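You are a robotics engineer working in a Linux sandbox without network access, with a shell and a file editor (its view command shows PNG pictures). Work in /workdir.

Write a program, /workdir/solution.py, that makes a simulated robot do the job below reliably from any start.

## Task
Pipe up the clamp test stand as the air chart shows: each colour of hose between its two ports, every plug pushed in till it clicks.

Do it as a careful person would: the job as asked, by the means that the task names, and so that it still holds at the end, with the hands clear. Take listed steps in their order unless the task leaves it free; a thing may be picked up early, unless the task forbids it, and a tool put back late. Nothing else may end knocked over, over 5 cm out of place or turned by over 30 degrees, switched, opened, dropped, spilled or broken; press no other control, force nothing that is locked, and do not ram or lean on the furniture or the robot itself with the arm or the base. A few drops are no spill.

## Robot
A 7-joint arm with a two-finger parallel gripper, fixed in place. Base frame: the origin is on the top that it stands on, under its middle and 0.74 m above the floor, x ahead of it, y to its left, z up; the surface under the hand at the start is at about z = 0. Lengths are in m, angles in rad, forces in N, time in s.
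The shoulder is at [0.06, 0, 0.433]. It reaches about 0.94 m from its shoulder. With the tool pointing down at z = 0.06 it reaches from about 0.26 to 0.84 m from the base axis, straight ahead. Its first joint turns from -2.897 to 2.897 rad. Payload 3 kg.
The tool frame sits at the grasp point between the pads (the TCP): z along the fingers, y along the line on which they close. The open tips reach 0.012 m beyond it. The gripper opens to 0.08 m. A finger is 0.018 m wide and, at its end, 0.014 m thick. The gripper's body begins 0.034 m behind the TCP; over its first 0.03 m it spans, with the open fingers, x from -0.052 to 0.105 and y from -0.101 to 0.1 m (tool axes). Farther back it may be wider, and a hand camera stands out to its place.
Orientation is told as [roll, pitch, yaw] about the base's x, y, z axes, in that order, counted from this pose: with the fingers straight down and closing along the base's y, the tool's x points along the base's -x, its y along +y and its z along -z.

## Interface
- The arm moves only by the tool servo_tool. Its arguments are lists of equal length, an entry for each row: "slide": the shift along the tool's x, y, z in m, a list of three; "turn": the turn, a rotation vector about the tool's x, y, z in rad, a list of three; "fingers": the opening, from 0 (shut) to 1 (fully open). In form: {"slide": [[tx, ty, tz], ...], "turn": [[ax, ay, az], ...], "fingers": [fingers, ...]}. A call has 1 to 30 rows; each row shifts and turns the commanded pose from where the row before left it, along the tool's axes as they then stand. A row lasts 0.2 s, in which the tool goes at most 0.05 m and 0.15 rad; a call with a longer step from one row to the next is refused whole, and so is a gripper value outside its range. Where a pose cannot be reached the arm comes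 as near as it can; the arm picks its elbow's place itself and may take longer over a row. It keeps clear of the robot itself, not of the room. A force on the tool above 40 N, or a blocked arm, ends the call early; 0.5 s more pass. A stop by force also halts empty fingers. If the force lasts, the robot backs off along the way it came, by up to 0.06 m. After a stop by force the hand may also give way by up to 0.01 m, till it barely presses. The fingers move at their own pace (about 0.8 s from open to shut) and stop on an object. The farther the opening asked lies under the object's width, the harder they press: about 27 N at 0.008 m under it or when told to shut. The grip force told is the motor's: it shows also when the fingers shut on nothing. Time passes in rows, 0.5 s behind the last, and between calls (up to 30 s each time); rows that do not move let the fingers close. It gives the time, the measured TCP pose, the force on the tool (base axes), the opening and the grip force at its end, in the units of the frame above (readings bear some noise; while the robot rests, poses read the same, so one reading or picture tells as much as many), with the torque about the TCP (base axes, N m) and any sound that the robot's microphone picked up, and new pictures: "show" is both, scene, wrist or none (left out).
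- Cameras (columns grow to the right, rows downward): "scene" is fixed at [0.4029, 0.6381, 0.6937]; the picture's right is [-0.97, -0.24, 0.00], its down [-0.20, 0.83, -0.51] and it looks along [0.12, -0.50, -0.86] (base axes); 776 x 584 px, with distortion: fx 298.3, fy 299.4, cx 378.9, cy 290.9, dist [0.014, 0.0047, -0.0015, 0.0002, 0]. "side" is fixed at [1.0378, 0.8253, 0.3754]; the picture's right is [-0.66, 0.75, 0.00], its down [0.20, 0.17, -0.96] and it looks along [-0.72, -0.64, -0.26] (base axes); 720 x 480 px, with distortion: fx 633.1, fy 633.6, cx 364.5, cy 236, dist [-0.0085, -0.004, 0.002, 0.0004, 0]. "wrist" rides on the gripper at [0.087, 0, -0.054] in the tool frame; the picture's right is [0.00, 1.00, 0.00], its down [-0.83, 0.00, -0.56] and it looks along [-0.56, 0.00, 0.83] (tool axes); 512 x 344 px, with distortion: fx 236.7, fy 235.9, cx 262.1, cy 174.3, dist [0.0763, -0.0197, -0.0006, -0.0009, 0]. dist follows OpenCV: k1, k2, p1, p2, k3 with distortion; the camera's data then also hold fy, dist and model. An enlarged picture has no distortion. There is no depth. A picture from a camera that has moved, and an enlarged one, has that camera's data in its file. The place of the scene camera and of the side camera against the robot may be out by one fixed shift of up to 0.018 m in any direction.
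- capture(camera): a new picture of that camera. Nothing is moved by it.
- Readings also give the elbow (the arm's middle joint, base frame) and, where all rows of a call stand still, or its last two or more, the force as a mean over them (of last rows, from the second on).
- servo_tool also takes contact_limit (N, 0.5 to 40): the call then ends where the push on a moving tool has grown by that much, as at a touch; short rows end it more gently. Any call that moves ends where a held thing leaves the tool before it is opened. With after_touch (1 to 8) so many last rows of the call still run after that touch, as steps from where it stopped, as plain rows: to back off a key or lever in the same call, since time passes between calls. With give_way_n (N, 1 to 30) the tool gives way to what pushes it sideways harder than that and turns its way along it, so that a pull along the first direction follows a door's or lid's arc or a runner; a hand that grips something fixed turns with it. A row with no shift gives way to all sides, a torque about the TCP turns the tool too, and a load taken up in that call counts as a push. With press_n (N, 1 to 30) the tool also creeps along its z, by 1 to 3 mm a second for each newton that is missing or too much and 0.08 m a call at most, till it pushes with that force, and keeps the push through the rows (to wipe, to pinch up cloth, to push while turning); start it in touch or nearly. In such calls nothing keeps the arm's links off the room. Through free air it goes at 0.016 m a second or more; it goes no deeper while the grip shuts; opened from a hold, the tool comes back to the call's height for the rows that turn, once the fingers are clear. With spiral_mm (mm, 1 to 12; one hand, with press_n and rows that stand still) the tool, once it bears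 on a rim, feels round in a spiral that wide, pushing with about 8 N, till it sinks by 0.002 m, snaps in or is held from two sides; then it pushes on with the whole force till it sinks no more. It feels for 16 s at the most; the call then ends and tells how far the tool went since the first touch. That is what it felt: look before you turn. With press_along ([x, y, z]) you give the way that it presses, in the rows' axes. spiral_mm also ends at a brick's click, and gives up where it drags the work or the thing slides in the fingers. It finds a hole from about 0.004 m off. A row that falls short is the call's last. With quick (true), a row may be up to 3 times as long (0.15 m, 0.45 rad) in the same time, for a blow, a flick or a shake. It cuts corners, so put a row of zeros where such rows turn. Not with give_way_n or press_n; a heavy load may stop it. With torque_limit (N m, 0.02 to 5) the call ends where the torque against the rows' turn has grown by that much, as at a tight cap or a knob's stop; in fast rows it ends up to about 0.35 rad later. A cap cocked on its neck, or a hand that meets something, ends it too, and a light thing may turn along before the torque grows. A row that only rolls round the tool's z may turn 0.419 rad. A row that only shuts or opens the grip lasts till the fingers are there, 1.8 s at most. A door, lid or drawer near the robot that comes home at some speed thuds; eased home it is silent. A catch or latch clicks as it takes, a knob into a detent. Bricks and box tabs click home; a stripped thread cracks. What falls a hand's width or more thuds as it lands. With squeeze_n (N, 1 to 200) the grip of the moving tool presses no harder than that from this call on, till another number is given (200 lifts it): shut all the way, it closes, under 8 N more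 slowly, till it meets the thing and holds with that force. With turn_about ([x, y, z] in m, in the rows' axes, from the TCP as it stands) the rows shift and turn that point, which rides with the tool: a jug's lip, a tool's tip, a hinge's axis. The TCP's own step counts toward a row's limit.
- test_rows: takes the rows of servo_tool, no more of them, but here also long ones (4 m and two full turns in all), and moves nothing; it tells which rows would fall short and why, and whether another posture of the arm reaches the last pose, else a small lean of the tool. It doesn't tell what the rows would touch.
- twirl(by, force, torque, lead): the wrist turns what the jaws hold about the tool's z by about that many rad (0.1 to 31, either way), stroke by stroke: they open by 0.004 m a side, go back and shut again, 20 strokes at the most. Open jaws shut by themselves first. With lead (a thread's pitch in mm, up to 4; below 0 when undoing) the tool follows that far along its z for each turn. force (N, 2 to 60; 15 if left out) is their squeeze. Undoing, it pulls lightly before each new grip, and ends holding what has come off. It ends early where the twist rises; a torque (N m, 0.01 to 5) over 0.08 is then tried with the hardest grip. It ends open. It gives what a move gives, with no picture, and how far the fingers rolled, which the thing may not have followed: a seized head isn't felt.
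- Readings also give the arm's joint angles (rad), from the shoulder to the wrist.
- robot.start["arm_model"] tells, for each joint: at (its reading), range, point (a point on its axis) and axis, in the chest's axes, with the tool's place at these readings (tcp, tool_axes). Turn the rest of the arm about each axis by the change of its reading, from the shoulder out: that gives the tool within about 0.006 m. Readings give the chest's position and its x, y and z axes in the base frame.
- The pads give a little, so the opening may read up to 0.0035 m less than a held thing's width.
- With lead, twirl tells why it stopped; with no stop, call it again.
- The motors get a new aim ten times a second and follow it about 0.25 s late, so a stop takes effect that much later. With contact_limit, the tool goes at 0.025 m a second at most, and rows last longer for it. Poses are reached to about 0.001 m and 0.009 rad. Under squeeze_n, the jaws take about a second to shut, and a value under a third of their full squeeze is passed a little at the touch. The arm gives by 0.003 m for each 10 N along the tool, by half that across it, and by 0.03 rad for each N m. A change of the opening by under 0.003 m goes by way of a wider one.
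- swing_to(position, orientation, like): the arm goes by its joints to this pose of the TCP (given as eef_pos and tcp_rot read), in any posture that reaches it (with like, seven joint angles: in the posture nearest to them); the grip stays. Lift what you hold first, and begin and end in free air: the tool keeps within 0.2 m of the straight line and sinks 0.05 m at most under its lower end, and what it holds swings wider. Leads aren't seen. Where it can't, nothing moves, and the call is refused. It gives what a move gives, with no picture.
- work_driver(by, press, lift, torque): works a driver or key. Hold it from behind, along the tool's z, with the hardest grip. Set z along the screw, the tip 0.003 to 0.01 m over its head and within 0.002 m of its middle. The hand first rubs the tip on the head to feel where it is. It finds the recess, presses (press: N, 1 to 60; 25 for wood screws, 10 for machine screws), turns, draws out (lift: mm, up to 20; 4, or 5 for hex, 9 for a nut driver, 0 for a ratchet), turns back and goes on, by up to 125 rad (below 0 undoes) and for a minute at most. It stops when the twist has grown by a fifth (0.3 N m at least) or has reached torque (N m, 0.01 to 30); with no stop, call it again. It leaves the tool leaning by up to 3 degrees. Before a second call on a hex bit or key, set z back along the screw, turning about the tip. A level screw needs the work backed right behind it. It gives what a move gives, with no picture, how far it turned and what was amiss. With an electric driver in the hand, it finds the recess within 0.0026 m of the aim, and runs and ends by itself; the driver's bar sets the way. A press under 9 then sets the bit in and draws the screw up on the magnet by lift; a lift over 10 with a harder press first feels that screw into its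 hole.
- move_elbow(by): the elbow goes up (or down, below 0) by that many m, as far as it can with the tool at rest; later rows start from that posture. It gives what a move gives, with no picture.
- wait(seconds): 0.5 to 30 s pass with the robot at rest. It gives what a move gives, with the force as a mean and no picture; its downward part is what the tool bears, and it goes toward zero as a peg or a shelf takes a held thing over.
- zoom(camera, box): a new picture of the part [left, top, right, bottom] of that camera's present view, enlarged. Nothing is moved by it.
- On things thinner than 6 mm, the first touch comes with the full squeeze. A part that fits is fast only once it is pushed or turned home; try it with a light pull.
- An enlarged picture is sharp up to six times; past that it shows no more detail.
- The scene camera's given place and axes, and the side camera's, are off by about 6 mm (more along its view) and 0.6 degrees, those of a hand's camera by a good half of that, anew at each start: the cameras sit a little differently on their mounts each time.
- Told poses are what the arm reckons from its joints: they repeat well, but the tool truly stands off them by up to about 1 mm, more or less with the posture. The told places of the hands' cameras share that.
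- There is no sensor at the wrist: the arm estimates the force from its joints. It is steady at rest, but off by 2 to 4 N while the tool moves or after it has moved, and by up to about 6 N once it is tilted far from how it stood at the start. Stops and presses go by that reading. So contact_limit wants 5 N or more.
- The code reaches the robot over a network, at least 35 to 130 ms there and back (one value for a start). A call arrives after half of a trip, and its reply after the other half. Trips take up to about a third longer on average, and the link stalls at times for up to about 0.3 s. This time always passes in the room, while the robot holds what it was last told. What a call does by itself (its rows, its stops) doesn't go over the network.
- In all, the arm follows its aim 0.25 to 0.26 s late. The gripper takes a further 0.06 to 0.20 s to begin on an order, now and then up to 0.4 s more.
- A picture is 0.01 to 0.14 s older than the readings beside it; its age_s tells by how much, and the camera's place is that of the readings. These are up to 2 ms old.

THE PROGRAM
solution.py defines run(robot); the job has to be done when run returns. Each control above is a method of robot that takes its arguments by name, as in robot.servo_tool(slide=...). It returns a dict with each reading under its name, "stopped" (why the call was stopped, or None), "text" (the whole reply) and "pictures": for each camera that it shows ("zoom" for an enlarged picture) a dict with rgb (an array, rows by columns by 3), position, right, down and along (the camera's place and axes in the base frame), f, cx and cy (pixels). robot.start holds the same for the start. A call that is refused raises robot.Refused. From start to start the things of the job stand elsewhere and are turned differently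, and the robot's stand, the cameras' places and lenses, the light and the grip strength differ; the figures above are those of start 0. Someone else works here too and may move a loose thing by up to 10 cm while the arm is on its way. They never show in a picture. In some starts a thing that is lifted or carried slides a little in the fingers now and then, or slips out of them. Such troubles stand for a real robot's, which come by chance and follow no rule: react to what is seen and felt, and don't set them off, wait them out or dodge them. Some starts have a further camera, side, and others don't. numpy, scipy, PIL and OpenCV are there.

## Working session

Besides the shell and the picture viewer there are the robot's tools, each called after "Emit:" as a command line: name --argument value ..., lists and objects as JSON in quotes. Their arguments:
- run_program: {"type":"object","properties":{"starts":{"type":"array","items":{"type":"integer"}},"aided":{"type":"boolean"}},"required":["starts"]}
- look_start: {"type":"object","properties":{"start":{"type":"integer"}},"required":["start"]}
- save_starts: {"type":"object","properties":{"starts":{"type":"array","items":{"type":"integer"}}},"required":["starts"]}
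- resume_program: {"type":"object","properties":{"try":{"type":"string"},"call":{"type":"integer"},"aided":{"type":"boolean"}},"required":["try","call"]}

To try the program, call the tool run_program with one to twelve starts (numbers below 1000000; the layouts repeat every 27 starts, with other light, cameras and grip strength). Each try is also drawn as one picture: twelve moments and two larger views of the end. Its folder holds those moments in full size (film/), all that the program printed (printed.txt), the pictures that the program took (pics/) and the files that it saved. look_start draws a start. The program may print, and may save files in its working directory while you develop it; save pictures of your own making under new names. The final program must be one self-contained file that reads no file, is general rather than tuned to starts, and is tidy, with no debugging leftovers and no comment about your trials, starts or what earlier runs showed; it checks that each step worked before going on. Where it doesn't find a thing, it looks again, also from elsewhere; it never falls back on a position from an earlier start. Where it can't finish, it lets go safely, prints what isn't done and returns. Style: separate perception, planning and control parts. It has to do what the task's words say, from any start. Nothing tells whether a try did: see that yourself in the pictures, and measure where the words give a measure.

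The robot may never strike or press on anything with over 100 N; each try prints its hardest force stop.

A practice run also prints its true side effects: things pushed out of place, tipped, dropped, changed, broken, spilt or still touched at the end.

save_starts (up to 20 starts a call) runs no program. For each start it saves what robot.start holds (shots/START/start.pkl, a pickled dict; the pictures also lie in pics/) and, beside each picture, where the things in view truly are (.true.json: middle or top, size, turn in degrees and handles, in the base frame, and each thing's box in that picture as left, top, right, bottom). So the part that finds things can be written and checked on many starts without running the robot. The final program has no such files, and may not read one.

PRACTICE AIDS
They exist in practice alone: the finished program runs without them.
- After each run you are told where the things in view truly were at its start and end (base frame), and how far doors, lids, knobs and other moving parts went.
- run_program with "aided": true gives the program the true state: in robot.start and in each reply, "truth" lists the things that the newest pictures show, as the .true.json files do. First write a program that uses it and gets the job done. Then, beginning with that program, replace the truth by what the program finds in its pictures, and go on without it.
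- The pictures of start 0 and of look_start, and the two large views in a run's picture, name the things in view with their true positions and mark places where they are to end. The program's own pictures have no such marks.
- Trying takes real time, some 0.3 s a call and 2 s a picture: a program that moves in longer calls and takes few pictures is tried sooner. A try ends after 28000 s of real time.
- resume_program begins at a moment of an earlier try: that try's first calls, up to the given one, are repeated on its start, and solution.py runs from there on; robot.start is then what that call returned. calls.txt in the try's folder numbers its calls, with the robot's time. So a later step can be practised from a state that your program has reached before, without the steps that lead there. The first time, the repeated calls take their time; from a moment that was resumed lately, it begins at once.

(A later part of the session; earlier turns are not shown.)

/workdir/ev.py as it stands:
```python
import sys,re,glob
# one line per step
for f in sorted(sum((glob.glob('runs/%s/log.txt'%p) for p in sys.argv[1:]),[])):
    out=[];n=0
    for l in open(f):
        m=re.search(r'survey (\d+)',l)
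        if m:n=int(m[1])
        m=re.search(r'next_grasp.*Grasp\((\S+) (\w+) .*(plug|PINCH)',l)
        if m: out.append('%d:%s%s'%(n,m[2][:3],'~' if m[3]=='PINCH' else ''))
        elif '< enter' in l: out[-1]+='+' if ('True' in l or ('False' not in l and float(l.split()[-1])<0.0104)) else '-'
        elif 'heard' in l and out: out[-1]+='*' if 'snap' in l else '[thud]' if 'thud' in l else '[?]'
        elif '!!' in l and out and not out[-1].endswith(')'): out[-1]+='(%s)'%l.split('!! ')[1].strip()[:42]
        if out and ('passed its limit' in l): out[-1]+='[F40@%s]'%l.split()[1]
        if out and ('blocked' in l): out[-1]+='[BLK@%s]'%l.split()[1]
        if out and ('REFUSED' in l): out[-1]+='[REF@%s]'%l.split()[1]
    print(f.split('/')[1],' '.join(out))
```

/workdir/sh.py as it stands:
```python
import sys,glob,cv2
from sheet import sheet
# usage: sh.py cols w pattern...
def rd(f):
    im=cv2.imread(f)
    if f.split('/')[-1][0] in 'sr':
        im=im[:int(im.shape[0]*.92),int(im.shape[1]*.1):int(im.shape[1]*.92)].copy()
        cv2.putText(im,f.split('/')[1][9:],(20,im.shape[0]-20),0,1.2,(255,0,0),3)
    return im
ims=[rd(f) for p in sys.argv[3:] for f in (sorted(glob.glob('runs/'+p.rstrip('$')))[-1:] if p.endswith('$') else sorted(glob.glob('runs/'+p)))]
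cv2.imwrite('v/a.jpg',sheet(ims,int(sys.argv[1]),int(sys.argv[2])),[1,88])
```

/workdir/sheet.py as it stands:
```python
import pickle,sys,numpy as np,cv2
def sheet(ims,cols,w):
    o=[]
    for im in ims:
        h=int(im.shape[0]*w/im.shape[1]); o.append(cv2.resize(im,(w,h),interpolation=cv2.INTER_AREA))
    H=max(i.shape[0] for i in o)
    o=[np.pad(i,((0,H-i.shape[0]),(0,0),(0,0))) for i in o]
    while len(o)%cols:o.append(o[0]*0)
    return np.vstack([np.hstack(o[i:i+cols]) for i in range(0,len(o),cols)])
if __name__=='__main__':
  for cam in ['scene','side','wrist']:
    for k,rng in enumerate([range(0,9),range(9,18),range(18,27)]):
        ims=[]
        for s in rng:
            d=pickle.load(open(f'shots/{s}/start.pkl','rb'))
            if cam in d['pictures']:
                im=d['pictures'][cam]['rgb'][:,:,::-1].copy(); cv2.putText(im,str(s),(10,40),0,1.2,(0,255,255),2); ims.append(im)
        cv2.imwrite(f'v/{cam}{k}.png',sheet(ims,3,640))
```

Emit:
run_program --starts '[163,177,178,179,180,181,182,183,184,185]'

```text
start 163: the program ran to its end; ended at 1157 s after 907 calls; force stops 0; side effects: none; picture: runs/036_start163/film.png
truly, at the start (base frame, m): green air hose middle [0.321, 0.373, 0.004]; green air plug middle [0.541, 0.381, 0.007], turned -88.0 degrees; green air plug middle [0.1, 0.361, 0.007], turned -87.0 degrees; black air hose middle [0.515, 0.373, 0.003]; black air plug middle [0.731, 0.327, 0.007], turned -102.0 degrees; black air plug middle [0.298, 0.413, 0.007], turned -101.0 degrees; red air hose middle [0.349, 0.308, 0.004]; red air plug middle [0.57, 0.316, 0.007], turned -88.0 degrees; red air plug middle [0.129, 0.306, 0.007], turned -89.0 degrees; yellow air hose middle [0.504, 0.276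, 0.004]; yellow air plug middle [0.724, 0.263, 0.007], turned -93.0 degrees; yellow air plug middle [0.283, 0.282, 0.007], turned -92.0 degrees; blue air hose middle [0.318, 0.258, 0.004]; blue air plug middle [0.538, 0.253, 0.007], turned -92.0 degrees; blue air plug middle [0.097, 0.269, 0.007], turned -92.0 degrees; air chart middle [0.438, -0.073, 0.133], turned 178.0 degrees
truly, at the end (base frame, m): green air hose middle [0.339, 0.131, 0.104]; green air plug middle [0.277, 0.116, 0.08], turned -53.0 degrees; green air plug middle [0.388, 0.178, 0.068], turned 29.0 degrees; black air hose middle [0.577, 0.129, 0.083]; black air plug middle [0.662, 0.091, 0.08], turned 35.0 degrees; black air plug middle [0.43, 0.177, 0.068], turned 177.0 degrees; red air hose middle [0.534, 0.159, 0.09]; red air plug middle [0.514, 0.177, 0.068], turned 24.0 degrees; red air plug middle [0.642, 0.183, 0.068], turned 98.0 degrees; yellow air hose middle [0.288, 0.132, 0.092]; yellow air plug middle [0.188, 0.116, 0.08], turned -32.0 degrees; yellow air plug middle [0.346, 0.177, 0.068], turned 19.0 degrees; blue air hose middle [0.467, 0.091, 0.132]; blue air plug middle [0.573, 0.091, 0.08], turned -33.0 degrees; blue air plug middle [0.472, 0.177, 0.068], turned 136.0 degrees
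All ten plugs have clicked in.

start 177: the program ran to its end; ended at 515 s after 431 calls; force stops 1, the hardest at 40 N; side effects: none; picture: runs/036_start177/film.png
truly, at the start (base frame, m): green air hose middle [0.495, 0.368, 0.004]; green air plug middle [0.715, 0.364, 0.007], turned -90.0 degrees; green air plug middle [0.274, 0.365, 0.007], turned -90.0 degrees; black air hose middle [0.587, 0.306, 0.004]; black air plug middle [0.808, 0.302, 0.007], turned -90.0 degrees; black air plug middle [0.367, 0.303, 0.007], turned -90.0 degrees; red air hose middle [0.417, 0.256, 0.004]; red air plug middle [0.635, 0.275, 0.007], turned -75.0 degrees; red air plug middle [0.196, 0.253, 0.007], turned -88.0 degrees; yellow air hose middle [0.496, 0.254, 0.005]; yellow air plug middle [0.716, 0.255, 0.007], turned -93.0 degrees; yellow air plug middle [0.277, 0.24, 0.007], turned -88.0 degrees; blue air hose middle [0.404, 0.205, 0.004]; blue air plug middle [0.625, 0.211, 0.007], turned -89.0 degrees; blue air plug middle [0.184, 0.204, 0.007], turned -89.0 degrees
truly, at the end (base frame, m): green air hose middle [0.495, 0.37, 0.004]; green air plug middle [0.715, 0.364, 0.007], turned -96.0 degrees; green air plug middle [0.274, 0.365, 0.007], turned -90.0 degrees; black air hose middle [0.635, 0.103, 0.092]; black air plug middle [0.48, 0.127, 0.068], turned -37.0 degrees; black air plug middle [0.712, 0.041, 0.08], turned -87.0 degrees; red air hose middle [0.501, 0.173, 0.07]; red air plug middle [0.463, 0.248, 0.014], turned -99.0 degrees; red air plug middle [0.37, 0.164, 0.049], turned -159.0 degrees; yellow air hose middle [0.494, 0.295, 0.011]; yellow air plug middle [0.598, 0.214, 0.007], turned 58.0 degrees; yellow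 air plug middle [0.54, 0.211, 0.007], turned -160.0 degrees; blue air hose middle [0.518, 0.042, 0.137]; blue air plug middle [0.522, 0.127, 0.068], turned 8.0 degrees; blue air plug middle [0.623, 0.041, 0.08], turned 77.0 degrees; air chart middle [0.378, -0.133, 0.133], turned 177.0 degrees
With the red hose: the fingers missed the hose.
Stopped: the arm was stopped on its way.
Not done: no plug in valve SUPPLY, valve LIFT, valve DROP, pin unit UP, pin unit DOWN.

start 178: the program ran to its end; ended at 846 s after 723 calls; force stops 0; side effects: none; picture: runs/036_start178/film.png
truly, at the start (base frame, m): green air hose middle [0.396, 0.376, 0.004]; green air plug middle [0.617, 0.375, 0.007], turned -90.0 degrees; green air plug middle [0.176, 0.37, 0.007], turned -89.0 degrees; black air hose middle [0.604, 0.305, 0.004]; black air plug middle [0.825, 0.318, 0.007], turned -86.0 degrees; black air plug middle [0.385, 0.287, 0.007], turned -86.0 degrees; red air hose middle [0.512, 0.25, 0.004]; red air plug middle [0.733, 0.249, 0.007], turned -91.0 degrees; red air plug middle [0.292, 0.259, 0.007], turned -91.0 degrees; yellow air hose middle [0.592, 0.263, 0.004]; yellow air plug middle [0.812, 0.274, 0.007], turned -86.0 degrees; yellow air plug middle [0.373, 0.243, 0.007], turned -82.0 degrees; blue air hose middle [0.405, 0.218, 0.004]; blue air plug middle [0.625, 0.214, 0.007], turned -92.0 degrees; blue air plug middle [0.184, 0.228, 0.007], turned -92.0 degrees
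truly, at the end (base frame, m): green air hose middle [0.372, 0.051, 0.078]; green air plug middle [0.327, 0.066, 0.08], turned -79.0 degrees; green air plug middle [0.438, 0.127, 0.068], turned 92.0 degrees; black air hose middle [0.634, 0.097, 0.091]; black air plug middle [0.48, 0.127, 0.068], turned -33.0 degrees; black air plug middle [0.712, 0.041, 0.08], turned -119.0 degrees; red air hose middle [0.672, 0.12, 0.087]; red air plug middle [0.564, 0.127, 0.068], turned -131.0 degrees; red air plug middle [0.692, 0.133, 0.068], turned -170.0 degrees; yellow air hose middle [0.308, 0.078, 0.082]; yellow air plug middle [0.238, 0.066, 0.08], turned -87.0 degrees; yellow air plug middle [0.396, 0.127, 0.068], turned 56.0 degrees; blue air hose middle [0.525, 0.034, 0.128]; blue air plug middle [0.522, 0.127, 0.068], turned 77.0 degrees; blue air plug middle [0.623, 0.041, 0.08], turned 85.0 degrees
All ten plugs have clicked in.

start 179: the program ran to its end; ended at 1066 s after 884 calls; force stops 0; side effects: none; picture: runs/036_start179/film.png
truly, at the start (base frame, m): green air hose middle [0.461, 0.286, 0.004]; green air plug middle [0.68, 0.263, 0.007], turned -96.0 degrees; green air plug middle [0.241, 0.303, 0.007], turned -95.0 degrees; black air hose middle [0.488, 0.362, 0.004]; black air plug middle [0.707, 0.337, 0.007], turned -96.0 degrees; black air plug middle [0.268, 0.38, 0.007], turned -95.0 degrees; red air hose middle [0.301, 0.253, 0.004]; red air plug middle [0.522, 0.263, 0.007], turned -88.0 degrees; red air plug middle [0.081, 0.25, 0.007], turned -89.0 degrees; yellow air hose middle [0.645, 0.211, 0.004]; yellow air plug middle [0.863, 0.178, 0.007], turned -97.0 degrees; yellow air plug middle [0.427,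 0.239, 0.007], turned -97.0 degrees; blue air hose middle [0.467, 0.22, 0.004]; blue air plug middle [0.686, 0.226, 0.007], turned -79.0 degrees; blue air plug middle [0.247, 0.237, 0.007], turned -94.0 degrees; air chart middle [0.411, -0.105, 0.133], turned 180.0 degrees
truly, at the end (base frame, m): green air hose middle [0.34, 0.11, 0.079]; green air plug middle [0.327, 0.066, 0.08], turned -52.0 degrees; green air plug middle [0.438, 0.127, 0.068], turned -2.0 degrees; black air hose middle [0.631, 0.11, 0.077]; black air plug middle [0.712, 0.041, 0.08], turned 64.0 degrees; black air plug middle [0.48, 0.127, 0.068], turned -161.0 degrees; red air hose middle [0.686, 0.136, 0.084]; red air plug middle [0.692, 0.133, 0.068], turned 91.0 degrees; red air plug middle [0.564, 0.127, 0.068], turned 44.0 degrees; yellow air hose middle [0.277, 0.102, 0.074]; yellow air plug middle [0.396, 0.127, 0.068], turned 35.0 degrees; yellow air plug middle [0.238, 0.066, 0.08], turned 137.0 degrees; blue air hose middle [0.522, 0.035, 0.133]; blue air plug middle [0.522, 0.127, 0.068], turned 44.0 degrees; blue air plug middle [0.623, 0.041, 0.08], turned 87.0 degrees
With the yellow hose: the fingers did not close on one plug.
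All ten plugs have clicked in.

start 180: the program ran to its end; ended at 854 s after 728 calls; force stops 0; side effects: none; picture: runs/036_start180/film.png
truly, at the start (base frame, m): green air hose middle [0.363, 0.365, 0.004]; green air plug middle [0.584, 0.374, 0.007], turned -87.0 degrees; green air plug middle [0.143, 0.35, 0.007], turned -87.0 degrees; black air hose middle [0.556, 0.277, 0.004]; black air plug middle [0.775, 0.271, 0.007], turned -94.0 degrees; black air plug middle [0.341, 0.241, 0.007], turned -73.0 degrees; red air hose middle [0.436, 0.312, 0.004]; red air plug middle [0.655, 0.338, 0.007], turned -83.0 degrees; red air plug middle [0.217, 0.288, 0.007], turned -85.0 degrees; yellow air hose middle [0.589, 0.228, 0.004]; yellow air plug middle [0.809, 0.221, 0.007], turned -91.0 degrees; yellow air plug middle [0.368, 0.228, 0.007], turned -88.0 degrees; blue air hose middle [0.405, 0.255, 0.004]; blue air plug middle [0.625, 0.27, 0.007], turned -87.0 degrees; blue air plug middle [0.184, 0.247, 0.007], turned -87.0 degrees; air chart middle [0.541, -0.161, 0.133], turned -180.0 degrees
truly, at the end (base frame, m): green air hose middle [0.333, 0.069, 0.09]; green air plug middle [0.327, 0.066, 0.08], turned -64.0 degrees; green air plug middle [0.438, 0.127, 0.068], turned -44.0 degrees; black air hose middle [0.633, 0.093, 0.086]; black air plug middle [0.712, 0.041, 0.08], turned 32.0 degrees; black air plug middle [0.48, 0.127, 0.068], turned 171.0 degrees; red air hose middle [0.667, 0.126, 0.083]; red air plug middle [0.692, 0.133, 0.068], turned 85.0 degrees; red air plug middle [0.564, 0.127, 0.068], turned 24.0 degrees; yellow air hose middle [0.27, 0.098, 0.079]; yellow air plug middle [0.238, 0.066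, 0.08], turned -100.0 degrees; yellow air plug middle [0.396, 0.127, 0.068], turned -76.0 degrees; blue air hose middle [0.536, 0.023, 0.111]; blue air plug middle [0.623, 0.041, 0.08], turned -29.0 degrees; blue air plug middle [0.522, 0.127, 0.068], turned -114.0 degrees
All ten plugs have clicked in.

start 181: the program ran to its end; ended at 911 s after 764 calls; force stops 0; side effects: none; picture: runs/036_start181/film.png
truly, at the start (base frame, m): green air hose middle [0.354, 0.313, 0.004]; green air plug middle [0.574, 0.299, 0.007], turned -93.0 degrees; green air plug middle [0.134, 0.32, 0.007], turned -92.0 degrees; black air hose middle [0.498, 0.236, 0.003]; black air plug middle [0.715, 0.255, 0.007], turned -91.0 degrees; black air plug middle [0.286, 0.181, 0.007], turned -81.0 degrees; red air hose middle [0.395, 0.233, 0.004]; red air plug middle [0.612, 0.207, 0.007], turned -89.0 degrees; red air plug middle [0.18, 0.236, 0.007], turned -75.0 degrees; yellow air hose middle [0.585, 0.189, 0.004]; yellow air plug middle [0.805, 0.191, 0.007], turned -89.0 degrees; yellow air plug middle [0.364, 0.182, 0.007], turned -88.0 degrees; blue air hose middle [0.396, 0.158, 0.004]; blue air plug middle [0.616, 0.156, 0.007], turned -91.0 degrees; blue air plug middle [0.175, 0.165, 0.007], turned -92.0 degrees
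truly, at the end (base frame, m): green air hose middle [0.332, 0.031, 0.092]; green air plug middle [0.327, 0.016, 0.08], turned -54.0 degrees; green air plug middle [0.438, 0.077, 0.068], turned -27.0 degrees; black air hose middle [0.633, 0.053, 0.084]; black air plug middle [0.712, -0.009, 0.08], turned 61.0 degrees; black air plug middle [0.48, 0.077, 0.068], turned -164.0 degrees; red air hose middle [0.671, 0.067, 0.083]; red air plug middle [0.564, 0.077, 0.068], turned -159.0 degrees; red air plug middle [0.692, 0.083, 0.068], turned -156.0 degrees; yellow air hose middle [0.276, 0.044, 0.07]; yellow air plug middle [0.396, 0.077, 0.068], turned 59.0 degrees; yellow air plug middle [0.238, 0.016, 0.08], turned 150.0 degrees; blue air hose middle [0.523, -0.014, 0.133]; blue air plug middle [0.522, 0.077, 0.068], turned 48.0 degrees; blue air plug middle [0.623, -0.009, 0.08], turned 88.0 degrees
All ten plugs have clicked in.

start 182: the program ran to its end; ended at 971 s after 783 calls; force stops 0; side effects: none; picture: runs/036_start182/film.png
truly, at the start (base frame, m): green air hose middle [0.314, 0.379, 0.004]; green air plug middle [0.534, 0.392, 0.007], turned -88.0 degrees; green air plug middle [0.094, 0.36, 0.007], turned -85.0 degrees; black air hose middle [0.476, 0.403, 0.004]; black air plug middle [0.696, 0.383, 0.007], turned -95.0 degrees; black air plug middle [0.256, 0.417, 0.007], turned -94.0 degrees; red air hose middle [0.417, 0.326, 0.004]; red air plug middle [0.638, 0.322, 0.007], turned -90.0 degrees; red air plug middle [0.197, 0.336, 0.007], turned -92.0 degrees; yellow air hose middle [0.496, 0.307, 0.004]; yellow air plug middle [0.717, 0.316, 0.007], turned -86.0 degrees; yellow air plug middle [0.276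, 0.292, 0.007], turned -87.0 degrees; blue air hose middle [0.304, 0.259, 0.004]; blue air plug middle [0.524, 0.256, 0.007], turned -91.0 degrees; blue air plug middle [0.083, 0.267, 0.007], turned -92.0 degrees
truly, at the end (base frame, m): green air hose middle [0.303, 0.145, 0.088]; green air plug middle [0.277, 0.116, 0.08], turned -64.0 degrees; green air plug middle [0.388, 0.177, 0.068], turned 30.0 degrees; black air hose middle [0.585, 0.137, 0.098]; black air plug middle [0.662, 0.091, 0.08], turned 34.0 degrees; black air plug middle [0.43, 0.177, 0.068], turned -151.0 degrees; red air hose middle [0.544, 0.122, 0.131]; red air plug middle [0.642, 0.183, 0.068], turned -25.0 degrees; red air plug middle [0.514, 0.177, 0.068], turned -155.0 degrees; yellow air hose middle [0.255, 0.136, 0.09]; yellow air plug middle [0.188, 0.116, 0.08], turned -86.0 degrees; yellow air plug middle [0.346, 0.177, 0.068], turned -26.0 degrees; blue air hose middle [0.489, 0.08, 0.105]; blue air plug middle [0.573, 0.091, 0.08], turned 89.0 degrees; blue air plug middle [0.472, 0.177, 0.068], turned 20.0 degrees
All ten plugs have clicked in.

start 183: the program ran to its end; ended at 982 s after 795 calls; force stops 0; side effects: none; picture: runs/036_start183/film.png
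truly, at the start (base frame, m): green air hose middle [0.378, 0.326, 0.004]; green air plug middle [0.599, 0.337, 0.007], turned -87.0 degrees; green air plug middle [0.158, 0.311, 0.007], turned -87.0 degrees; black air hose middle [0.572, 0.33, 0.004]; black air plug middle [0.786, 0.277, 0.007], turned -103.0 degrees; black air plug middle [0.357, 0.377, 0.007], turned -103.0 degrees; red air hose middle [0.362, 0.261, 0.004]; red air plug middle [0.582, 0.252, 0.007], turned -94.0 degrees; red air plug middle [0.141, 0.27, 0.007], turned -92.0 degrees; yellow air hose middle [0.612, 0.23, 0.005]; yellow air plug middle [0.831, 0.202, 0.007], turned -96.0 degrees; yellow air plug middle [0.4, 0.282, 0.007], turned -115.0 degrees; blue air hose middle [0.426, 0.244, 0.004]; blue air plug middle [0.644, 0.274, 0.007], turned -84.0 degrees; blue air plug middle [0.207, 0.22, 0.007], turned -84.0 degrees
truly, at the end (base frame, m): green air hose middle [0.337, 0.102, 0.085]; green air plug middle [0.327, 0.066, 0.08], turned -65.0 degrees; green air plug middle [0.438, 0.127, 0.068], turned 32.0 degrees; black air hose middle [0.632, 0.099, 0.096]; black air plug middle [0.48, 0.127, 0.068], turned -44.0 degrees; black air plug middle [0.712, 0.041, 0.08], turned -88.0 degrees; red air hose middle [0.671, 0.119, 0.085]; red air plug middle [0.564, 0.127, 0.068], turned -160.0 degrees; red air plug middle [0.692, 0.133, 0.068], turned -155.0 degrees; yellow air hose middle [0.273, 0.096, 0.071]; yellow air plug middle [0.396, 0.127, 0.068], turned 44.0 degrees; yellow air plug middle [0.238, 0.066, 0.08], turned 151.0 degrees; blue air hose middle [0.522, 0.046, 0.142]; blue air plug middle [0.522, 0.127, 0.068], turned -40.0 degrees; blue air plug middle [0.623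, 0.041, 0.08], turned 88.0 degrees
All ten plugs have clicked in.

start 184: the program ran to its end; ended at 1263 s after 1031 calls; force stops 1, the hardest at 40 N; side effects: none; picture: runs/036_start184/film.png
truly, at the start (base frame, m): green air hose middle [0.265, 0.392, 0.004]; green air plug middle [0.486, 0.397, 0.007], turned -88.0 degrees; green air plug middle [0.045, 0.381, 0.007], turned -88.0 degrees; black air hose middle [0.603, 0.354, 0.004]; black air plug middle [0.824, 0.357, 0.007], turned -89.0 degrees; black air plug middle [0.383, 0.344, 0.007], turned -88.0 degrees; red air hose middle [0.364, 0.332, 0.004]; red air plug middle [0.585, 0.326, 0.007], turned -92.0 degrees; red air plug middle [0.144, 0.344, 0.007], turned -93.0 degrees; yellow air hose middle [0.48, 0.287, 0.004]; yellow air plug middle [0.7, 0.274, 0.007], turned -93.0 degrees; yellow air plug middle [0.259, 0.294, 0.007], turned -92.0 degrees; blue air hose middle [0.318, 0.265, 0.004]; blue air plug middle [0.538, 0.259, 0.007], turned -92.0 degrees; blue air plug middle [0.098, 0.277, 0.007], turned -93.0 degrees
truly, at the end (base frame, m): green air hose middle [0.284, 0.13, 0.091]; green air plug middle [0.277, 0.116, 0.08], turned -33.0 degrees; green air plug middle [0.388, 0.177, 0.068], turned -28.0 degrees; black air hose middle [0.574, 0.146, 0.074]; black air plug middle [0.662, 0.091, 0.08], turned 63.0 degrees; black air plug middle [0.43, 0.177, 0.068], turned -160.0 degrees; red air hose middle [0.63, 0.195, 0.076]; red air plug middle [0.642, 0.183, 0.068], turned 87.0 degrees; red air plug middle [0.514, 0.177, 0.068], turned 73.0 degrees; yellow air hose middle [0.27, 0.144, 0.09]; yellow air plug middle [0.346, 0.177, 0.068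], turned 69.0 degrees; yellow air plug middle [0.188, 0.116, 0.08], turned 151.0 degrees; blue air hose middle [0.511, 0.088, 0.072]; blue air plug middle [0.472, 0.177, 0.068], turned 83.0 degrees; blue air plug middle [0.573, 0.091, 0.08], turned -122.0 degrees
With the yellow hose: the plug is not properly in the fingers.
With the blue hose: the plug is not properly in the fingers.
With the red hose: the plug did not go into valve SUPPLY.
All ten plugs have clicked in.

start 185: the program ran to its end; ended at 1054 s after 875 calls; force stops 0; side effects: none; picture: runs/036_start185/film.png
truly, at the start (base frame, m): green air hose middle [0.44, 0.338, 0.004]; green air plug middle [0.66, 0.323, 0.007], turned -93.0 degrees; green air plug middle [0.22, 0.347, 0.007], turned -94.0 degrees; black air hose middle [0.512, 0.366, 0.004]; black air plug middle [0.733, 0.374, 0.007], turned -88.0 degrees; black air plug middle [0.292, 0.354, 0.007], turned -88.0 degrees; red air hose middle [0.312, 0.305, 0.004]; red air plug middle [0.532, 0.305, 0.007], turned -90.0 degrees; red air plug middle [0.091, 0.311, 0.007], turned -91.0 degrees; yellow air hose middle [0.402, 0.276, 0.004]; yellow air plug middle [0.622, 0.269, 0.007], turned -91.0 degrees; yellow air plug middle [0.182, 0.277, 0.007], turned -91.0 degrees; blue air hose middle [0.33, 0.252, 0.004]; blue air plug middle [0.551, 0.255, 0.007], turned -90.0 degrees; blue air plug middle [0.109, 0.255, 0.007], turned -90.0 degrees; air chart middle [0.478, -0.071, 0.133], turned 176.0 degrees
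truly, at the end (base frame, m): green air hose middle [0.288, 0.16, 0.082]; green air plug middle [0.277, 0.116, 0.08], turned -64.0 degrees; green air plug middle [0.388, 0.177, 0.068], turned -32.0 degrees; black air hose middle [0.585, 0.146, 0.084]; black air plug middle [0.662, 0.091, 0.08], turned 35.0 degrees; black air plug middle [0.43, 0.177, 0.068], turned -164.0 degrees; red air hose middle [0.544, 0.122, 0.13]; red air plug middle [0.642, 0.183, 0.068], turned -21.0 degrees; red air plug middle [0.514, 0.177, 0.068], turned -156.0 degrees; yellow air hose middle [0.255, 0.133, 0.091]; yellow air plug middle [0.188, 0.116, 0.08], turned -89.0 degrees; yellow air plug middle [0.346, 0.177, 0.068], turned -37.0 degrees; blue air hose middle [0.484, 0.075, 0.114]; blue air plug middle [0.573, 0.091, 0.08], turned -29.0 degrees; blue air plug middle [0.472, 0.177, 0.068], turned -160.0 degrees
All ten plugs have clicked in.
```

```bash
cd /workdir; python ev.py '036*'; tail -75 runs/036_start177/log.txt | sed -E 's/ +/ /g' | cut -c1-230
```

```text
036_start163 1:bla+* 2:bla~ 3:bla+* 4:yel~ 5:yel+* 6:yel~ 7:yel+* 8:gre+* 9:gre~ 10:gre+* 11:blu~ 12:blu+* 13:blu-+* 14:red+* 15:red~ 16:red-+*
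036_start177 1:bla+* 2:bla+* 3:blu+* 4:blu+* 5:red+* 6:red~(take_hose the fingers missed the hose) 7:red~[?][F40@c431]
036_start178 1:bla+* 2:bla+* 3:blu+++* 4:blu+* 5:yel+* 6:yel+* 7:gre+* 8:gre+* 9:red+* 10:red+*
036_start179 1:bla+* 2:bla+* 3:blu+* 4:blu+* 5:red+* 6:red++++* 7:yel~ 8:yel+* 9:yel(take_plug the fingers did not close on one) 10:yel~ 11:yel+* 12:gre+* 13:gre~ 14:gre+*
036_start180 1:bla+* 2:bla+* 3:blu+* 4:blu+* 5:red+* 6:red+* 7:yel~ 8:yel+* 9:yel+* 10:gre+* 11:gre+*
036_start181 1:bla+* 2:bla+* 3:blu+* 4:blu+* 5:red+* 6:red+* 7:yel~ 8:yel+* 9:yel~ 10:yel+* 11:gre+* 12:gre+*
036_start182 1:bla+* 2:bla+* 3:yel+* 4:yel~ 5:yel+* 6:gre+* 7:gre~ 8:gre+* 9:blu~ 10:blu+* 11:blu+* 12:red+* 13:red+*
036_start183 1:bla+* 2:bla~ 3:bla+* 4:blu+* 5:blu+* 6:red+* 7:red+* 8:yel+* 9:yel~ 10:yel+* 11:gre+* 12:gre~ 13:gre+*
036_start184 1:bla+* 2:bla+* 3:yel+* 4:yel~ 5:yel(take_plug the plug is not properly in the )[F40@c312] 6:yel~ 7:yel+* 8:gre+* 9:gre+* 10:blu~ 11:blu(sight the plug is not properly in the fing) 12:blu+* 13:blu+* 14:red+* 15:red-----+++(plug_in the plug did not go into valve SUP) 16:red+*
036_start185 1:bla+* 2:bla+* 3:yel+* 4:yel~ 5:yel~ 6:yel+* 7:gre+* 8:gre~ 9:gre+* 10:blu~ 11:blu+* 12:blu+* 13:red~ 14:red+* 15:red+*
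 397.6 c341 swing [0.6794, 0.1844, 0.2493] h158 l-23 F [3.1, -2.2, -2.1] w 0.0146 
 399.0 c342 swing [0.6848, 0.1392, 0.2] h144 l-45 F [1.7, -1.5, -1.9] w 0.015 
 400.1 c343 swing [0.6854, 0.1389, 0.1013] h144 l-45 F [3.3, -0.2, -2.0] w 0.0146 
 400.9 c344 servo [0.685, 0.1393, 0.1012] h144 l-45 F [2.8, -0.4, -2.4] w 0.015 
 400.9 c345 fit 28 plug_edges q0.75 Part([0.6921 0.1338 0.0919] [-0. 0.01 -1. ]) moved [ 0.2638 0.2224 -0.0763] tool [-0.3 0.2 12.8] ang 45.1 0.5
 400.9 c345 fit 29 plug_edges q0.87 Part([0.6918 0.134 0.0918] [-0.026 0.028 -0.999]) moved [-0.0287 0.4351 -0.2199] tool [ 0.1 0.2 12.7] ang 46.9 0.4
 400.9 c345 fit 30 port_edges q0.65 Part([0.6912 0.1333 0.0578] [0. 0. 1.]) moved [-0.6282 -0.266 -0.6549] tool [24. -0.8 36.7] ang -135.2 0.0
 400.9 c345 < sight regulator AIR 144.000 -> Pose([0.6837 0.1386 0.0761] h144 l-46.9)
 402.6 c346 servo [0.684, 0.1388, 0.0922] h144 l-47 F [1.1, -1.8, -2.7] w 0.0146 
 404.4 c347 servo [0.6836, 0.139, 0.0849] h144 l-47 F [1.2, -1.5, 2.1] w 0.015 
 404.4 c347 < enter . -> 0.009
 406.4 c348 servo [0.6843, 0.1388, 0.078] h144 l-47 F [2.8, -0.8, 7.2] w 0.0146 
 407.4 c349 servo [0.6841, 0.1388, 0.0767] h144 l-47 F [3.1, -0.3, 7.8] w 0.0146 heard: snap
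 408.1 c350 servo [0.6844, 0.1388, 0.0759] h144 l-47 F [2.5, -0.1, 10.3] w 0.0146 
 408.9 c351 servo [0.6845, 0.1387, 0.0758] h144 l-47 F [1.9, -0.3, 12.3] w 0.0146 
 409.7 c352 servo [0.6845, 0.1387, 0.0758] h144 l-47 F [2.1, -0.6, 12.1] w 0.0146 
 410.6 c353 servo [0.6845, 0.1387, 0.0758] h144 l-47 F [4.3, -1.3, 7.5] w 0.0146 
 411.3 c354 servo [0.6846, 0.1387, 0.0758] h144 l-47 F [3.4, 0.2, 5.3] w 0.0146 
 412.1 c355 servo [0.6846, 0.1386, 0.0758] h144 l-47 F [3.7, 0.9, 2.7] w 0.0146 
 412.1 c355 > let_go
 413.8 c356 servo [0.6846, 0.1386, 0.0757] h144 l-47 F [2.2, 0.0, -1.6] w 0.0218 
 415.1 c357 servo [0.6658, 0.1514, 0.0944] h144 l-47 F [2.0, -1.0, -1.6] w 0.0218 
 416.5 c358 servo [0.636, 0.1733, 0.1287] h144 l-47 F [3.8, -0.2, -2.6] w 0.0218 
 418.9 c359 servo [0.6359, 0.1738, 0.2998] h144 l-47 F [1.0, -2.7, -1.7] w 0.0218 
 420.5 c360 servo [0.6361, 0.1735, 0.2997] h144 l-47 F [3.2, -2.0, -1.7] w 0.0796 
 422.5 c361 swing [0.5813, 0.1849, 0.3331] h191 l-18 F [2.9, -2.2, -3.0] w 0.0796 
 424.5 c362 swing [0.5236, 0.1952, 0.3681] h231 l11 F [1.4, -0.2, 0.3] w 0.0796 
 426.4 c363 swing [0.41, 0.2166, 0.4377] h270 l22 F [1.4, 0.0, -3.3] w 0.0796 
 427.2 c364 servo [0.4101, 0.2167, 0.4376] h270 l22 F [1.2, 0.1, -3.1] w 0.0796 
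 430.0 c371 swing [0.5894, 0.218, 0.4364] h270 l22 F [0.8, -3.7, -1.8] w 0.0796 
 430.8 c372 servo [0.5899, 0.2176, 0.4373] h270 l22 F [0.9, -3.2, -1.7] w 0.0796 
 433.9 c379 swing [0.48, 0.3669, 0.4228] h270 l40 F [2.6, -2.9, -2.4] w 0.0796 
 435.4 c380 servo [0.4789, 0.3691, 0.4226] h270 l40 F [2.8, -3.4, -3.2] w 0.0796 
 435.4 c386 survey 6 red 222 {'regulator AIR'} {'yellow'}
 435.4 c386 survey 6 green 241 [0.714 0.366 0.007] h-3 t0 [0.272 0.365 0.007] h180 t0
 435.4 c386 survey 6 yellow 241 {'red'} [0.588 0.316 0.007] h171 t0 [0.626 0.336 0.007] h138 t0
 435.4 c386 < next_grasp . -> Grasp(6.7 red Pose([0.7601 0.173 0.0552] h254 l25.0) PINCH tail 0.20)
 435.4 c386 > take_hose
 440.1 c387 servo [0.479, 0.369, 0.4226] h270 l40 F [2.6, -3.0, -3.1] w 0.0177 
 441.9 c388 swing [0.7601, 0.1729, 0.2395] h250 l25 F [1.6, -2.4, -4.5] w 0.0177 
 443.1 c389 swing [0.7603, 0.1733, 0.096] h254 l25 F [-0.5, -1.4, -3.2] w 0.0177 
 447.9 c390 servo [0.7597, 0.1737, 0.056] h254 l25 F [1.9, 1.4, -3.7] w 0.0177 
 449.1 c391 servo [0.7598, 0.1738, 0.056] h254 l25 F [2.0, 1.4, -3.5] w 0.0 
 449.1 c391 !! take_hose the fingers missed the hose
 449.1 c391 > let_go
 450.5 c392 servo [0.7598, 0.1738, 0.0559] h254 l25 F [2.1, 1.4, -3.3] w 0.0221 
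 453.7 c393 servo [0.7599, 0.1728, 0.3013] h254 l25 F [2.2, -1.6, -3.3] w 0.0221 
 455.7 c394 servo [0.7599, 0.1728, 0.3009] h254 l25 F [1.9, -1.8, -3.5] w 0.0799 
 458.6 c395 swing [0.4092, 0.2175, 0.4373] h270 l22 F [2.1, -3.1, -3.1] w 0.0799 
 459.4 c396 servo [0.4096, 0.2174, 0.4372] h270 l22 F [1.7, -2.8, -3.3] w 0.0799 
 462.0 c403 swing [0.5905, 0.2175, 0.4367] h270 l22 F [1.0, -1.4, -3.9] w 0.0799 
 462.8 c404 servo [0.59, 0.2178, 0.4371] h270 l22 F [0.7, -2.0, -4.1] w 0.0799 
 465.4 c411 swing [0.479, 0.3691, 0.4227] h270 l40 F [4.6, -1.4, -1.5] w 0.0799 
 466.2 c412 servo [0.4791, 0.3689, 0.4226] h270 l40 F [4.2, -1.6, -1.8] w 0.0799 
 466.2 c418 survey 7 red 228 {'regulator AIR'} {'yellow'} [0.663 0.283 0.017] h180 t40
 466.2 c418 survey 7 green 256 [0.715 0.365 0.007] h-6 t0 [0.273 0.364 0.007] h180 t0
 466.2 c418 survey 7 yellow 230 {'red'} [0.585 0.317 0.009] h168 t0 [0.633 0.333 0.007] h135 t0
 466.2 c418 < next_grasp . -> Grasp(7.0 red Pose([0.7834 0.1929 0.0226] h289 l25.0) PINCH tail 0.20)
 466.2 c418 > take_hose
 472.1 c419 servo [0.4791, 0.3689, 0.4226] h270 l40 F [4.2, -1.0, -2.0] w 0.0177 
 474.0 c420 swing [0.7838, 0.1927, 0.2394] h279 l25 F [3.5, -0.7, -3.9] w 0.0177 
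 475.4 c421 swing [0.7831, 0.1933, 0.0631] h289 l25 F [2.1, -0.2, -2.8] w 0.0177 
 480.3 c422 servo [0.783, 0.1932, 0.0226] h289 l25 F [1.6, -2.8, -3.2] w 0.0177 
 481.9 c423 servo [0.7834, 0.1934, 0.0235] h289 l25 F [1.9, -1.7, -3.2] w 0.0031 
 481.9 c423 > draw_out
 481.9 c423 < find_landing red [0.6919 0.1336 0.0905] 0.310 [0.4799 0.1269 0. ] -> Grasp(1.1 red Pose([0.4361 0.2925 0.016 ] h148 l45.0) plug tail 0.00)
 487.3 c424 servo [0.7834, 0.1932, 0.1032] h289 l25 F [-0.1, -0.6, -2.7] w 0.0031 
 494.1 c425 servo [0.7105, 0.1976, 0.2403] h289 l-0 F [2.4, 0.9, -3.5] w 0.0031 
 502.0 c426 servo [0.5435, 0.2259, 0.17] h328 l0 F [1.2, -1.4, -2.7] w 0.0031 
 507.0 c427 servo [0.5788, 0.2034, 0.0709] h328 l0 F [0.5, -0.9, -2.1] w 0.0031 
 507.0 c427 > let_go
 508.2 c428 servo [0.5788, 0.2035, 0.071] h328 l0 F [0.6, -0.7, -2.7] w 0.0221 
 511.2 c429 servo [0.5801, 0.2008, 0.2923] h329 l-1 F [11.4, -4.0, -22.1] w 0.0218 
 513.3 c430 servo [0.5805, 0.202, 0.2935] h329 l-1 F [5.8, -1.1, -10.7] w 0.0792 
 514.6 c431 swing [0.5642, 0.2074, 0.3004] h324 l1 F [0.0, 0.7, -1.9] w 0.0796 OFF 0.207 STOP the force on the tool passed its limit at 40 N (the readings are from after the stop); the commanded pose is n heard: pop
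```

View /workdir/runs/036_start177/film.png

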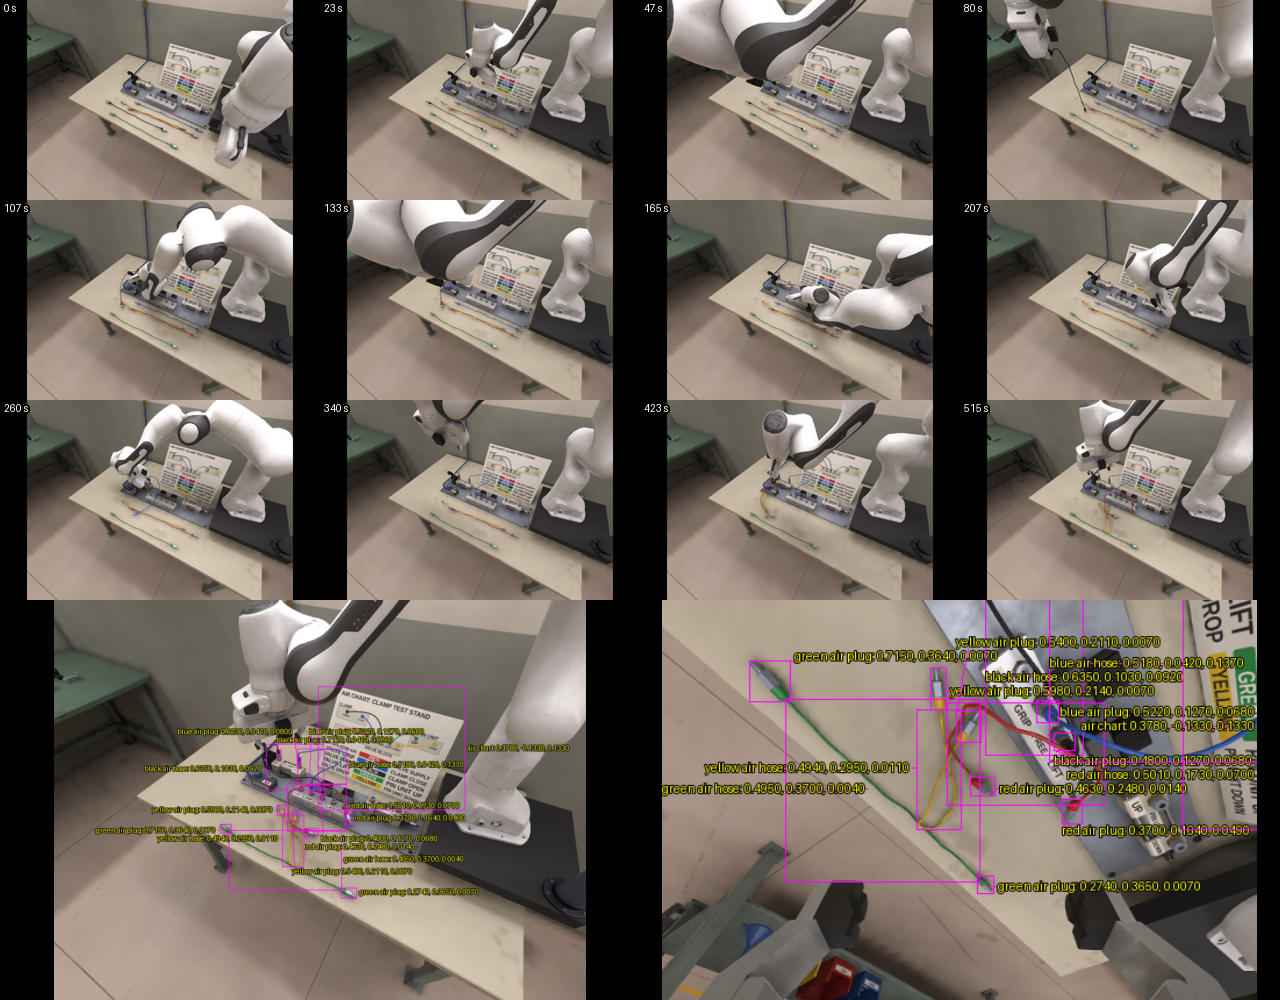

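```bash
cd /workdir && cat snap.py; cp solution.py /tmp/keep.py; cat > solution.py <<'EOF'
import cv2, numpy as np
def run(robot):
    print(robot.start['eef_pos'], robot.start['ft_force'])
    tcp=np.array(robot.start['eef_pos']); ims=[]
    for cam in ('scene','side'):
        try: p=robot.capture(camera=cam)['pictures'][cam]
        except Exception as e: print(e); continue
        d=tcp-(0,0,.06)-p['position']; z=d@p['along']; u=p['cx']+p['f']*(d@p['right'])/z; v=p['cy']+p['f']*(d@p['down'])/z; r=p['f']*.22/z
        z=robot.zoom(camera=cam,box=[int(max(u-r*1.3,0)),int(max(v-r,0)),int(u+r*1.3),int(v+r)])['pictures']['zoom']['rgb']
        ims.append(cv2.resize(np.asarray(z),(800,600)))
    ims.append(cv2.resize(np.asarray(robot.capture(camera='wrist')['pictures']['wrist']['rgb']),(893,600)))
    cv2.imwrite('look.jpg',np.hstack(ims)[:,:,::-1])
EOF
python sh.py 3 660 036_start177/r05.jpg 036_start177/r06.jpg 036_start177/r07.jpg
```

```text
import sys,re,glob,numpy as np
# insertions that did not snap in the first push
n0=0;F0=[]
for f in sorted(sum((glob.glob('runs/%s/log.txt'%p) for p in sys.argv[1:]),[])):
    L=open(f).read().splitlines()
    for i,l in enumerate(L):
        if '< sight' not in l: continue
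        z=float(re.search(r'Pose\(\[\s*\S+\s+\S+\s+([\d.]+)',l)[1]); port=' '.join(l.split()[4:6])
        fit=[x for x in L[i-1:i] if 'fit' in x][0].split()[3]
        def pf(x):
            m=re.search(r'servo \[(.*?)\].*F \[(.*?)\]',x); return eval(m[1])[2],eval(m[2])[2]
        idle=pf([x for x in L[:i] if 'servo' in x][-1])[1]
        seq=[];snapped=False
        for x in L[i+4:i+9]:
            if 'servo' not in x: break
            h,F=pf(x)
            if h-z>.012 or (seq and F-idle<seq[-1][1]-1 and h-z>=seq[-1][0]/1000-.0001 and 'snap' not in x): break
            seq.append((round((h-z)*1000,1),round(F-idle)))
            if 'snap' in x: snapped=True;break
        if not seq: continue
        if snapped and len(seq)==1: n0+=1;F0.append(seq[0]);continue
        if '148' in f and int(fit)>66: continue
        print(f.split('/')[1],port,'f'+fit,l.split()[1],seq,'SNAP' if snapped else '')
F0=np.array(F0);print(n0,np.percentile(F0[:,0],[0,5,50,95,100]),np.percentile(F0[:,1],[0,5,50,95,100]))
```

View /workdir/v/a.jpg

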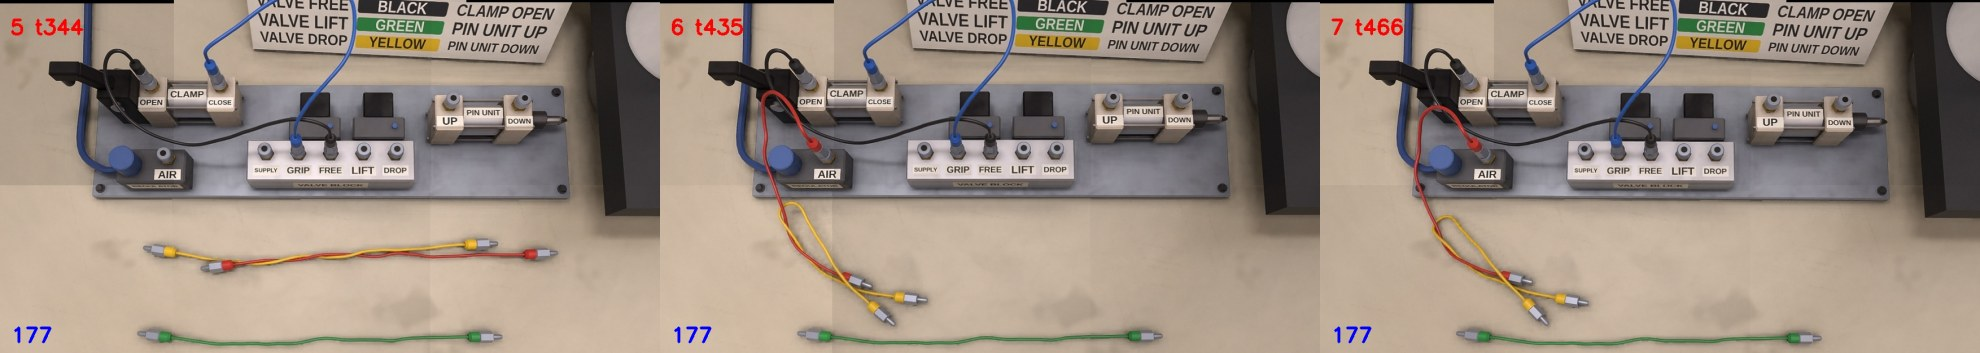

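Emit:
resume_program --try "036_start177" --call 429

```text
start 177: the program ran to its end; ended at 512 s after 5 calls; force stops 0; side effects: air hose red is still touched; picture: runs/037_start177/film.png
truly, at the start (base frame, m): green air hose middle [0.495, 0.368, 0.004]; green air plug middle [0.715, 0.364, 0.007], turned -90.0 degrees; green air plug middle [0.274, 0.365, 0.007], turned -90.0 degrees; black air hose middle [0.587, 0.306, 0.004]; black air plug middle [0.808, 0.302, 0.007], turned -90.0 degrees; black air plug middle [0.367, 0.303, 0.007], turned -90.0 degrees; red air hose middle [0.417, 0.256, 0.004]; red air plug middle [0.635, 0.275, 0.007], turned -75.0 degrees; red air plug middle [0.196, 0.253, 0.007], turned -88.0 degrees; yellow air hose middle [0.496, 0.254, 0.005]; yellow air plug middle [0.716, 0.255, 0.007], turned -93.0 degrees; yellow air plug middle [0.277, 0.24, 0.007], turned -88.0 degrees; blue air hose middle [0.404, 0.205, 0.004]; blue air plug middle [0.625, 0.211, 0.007], turned -89.0 degrees; blue air plug middle [0.184, 0.204, 0.007], turned -89.0 degrees
truly, at the end (base frame, m): green air hose middle [0.495, 0.371, 0.004]; green air plug middle [0.715, 0.364, 0.007], turned -96.0 degrees; green air plug middle [0.274, 0.365, 0.007], turned -90.0 degrees; black air hose middle [0.635, 0.103, 0.093]; black air plug middle [0.48, 0.127, 0.068], turned -37.0 degrees; black air plug middle [0.712, 0.041, 0.08], turned -87.0 degrees; red air hose middle [0.605, 0.176, 0.217]; red air plug middle [0.582, 0.2, 0.155], turned 59.0 degrees; red air plug middle [0.69, 0.134, 0.069], turned -151.0 degrees; yellow air hose middle [0.497, 0.296, 0.011]; yellow air plug middle [0.595, 0.211, 0.007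], turned 53.0 degrees; yellow air plug middle [0.543, 0.212, 0.008], turned -162.0 degrees; blue air hose middle [0.518, 0.043, 0.139]; blue air plug middle [0.522, 0.127, 0.068], turned 8.0 degrees; blue air plug middle [0.623, 0.041, 0.08], turned 77.0 degrees; air chart middle [0.378, -0.133, 0.133], turned 177.0 degrees
[0.5801, 0.2006, 0.2926] [11.4, -4.0, -22.1]
```

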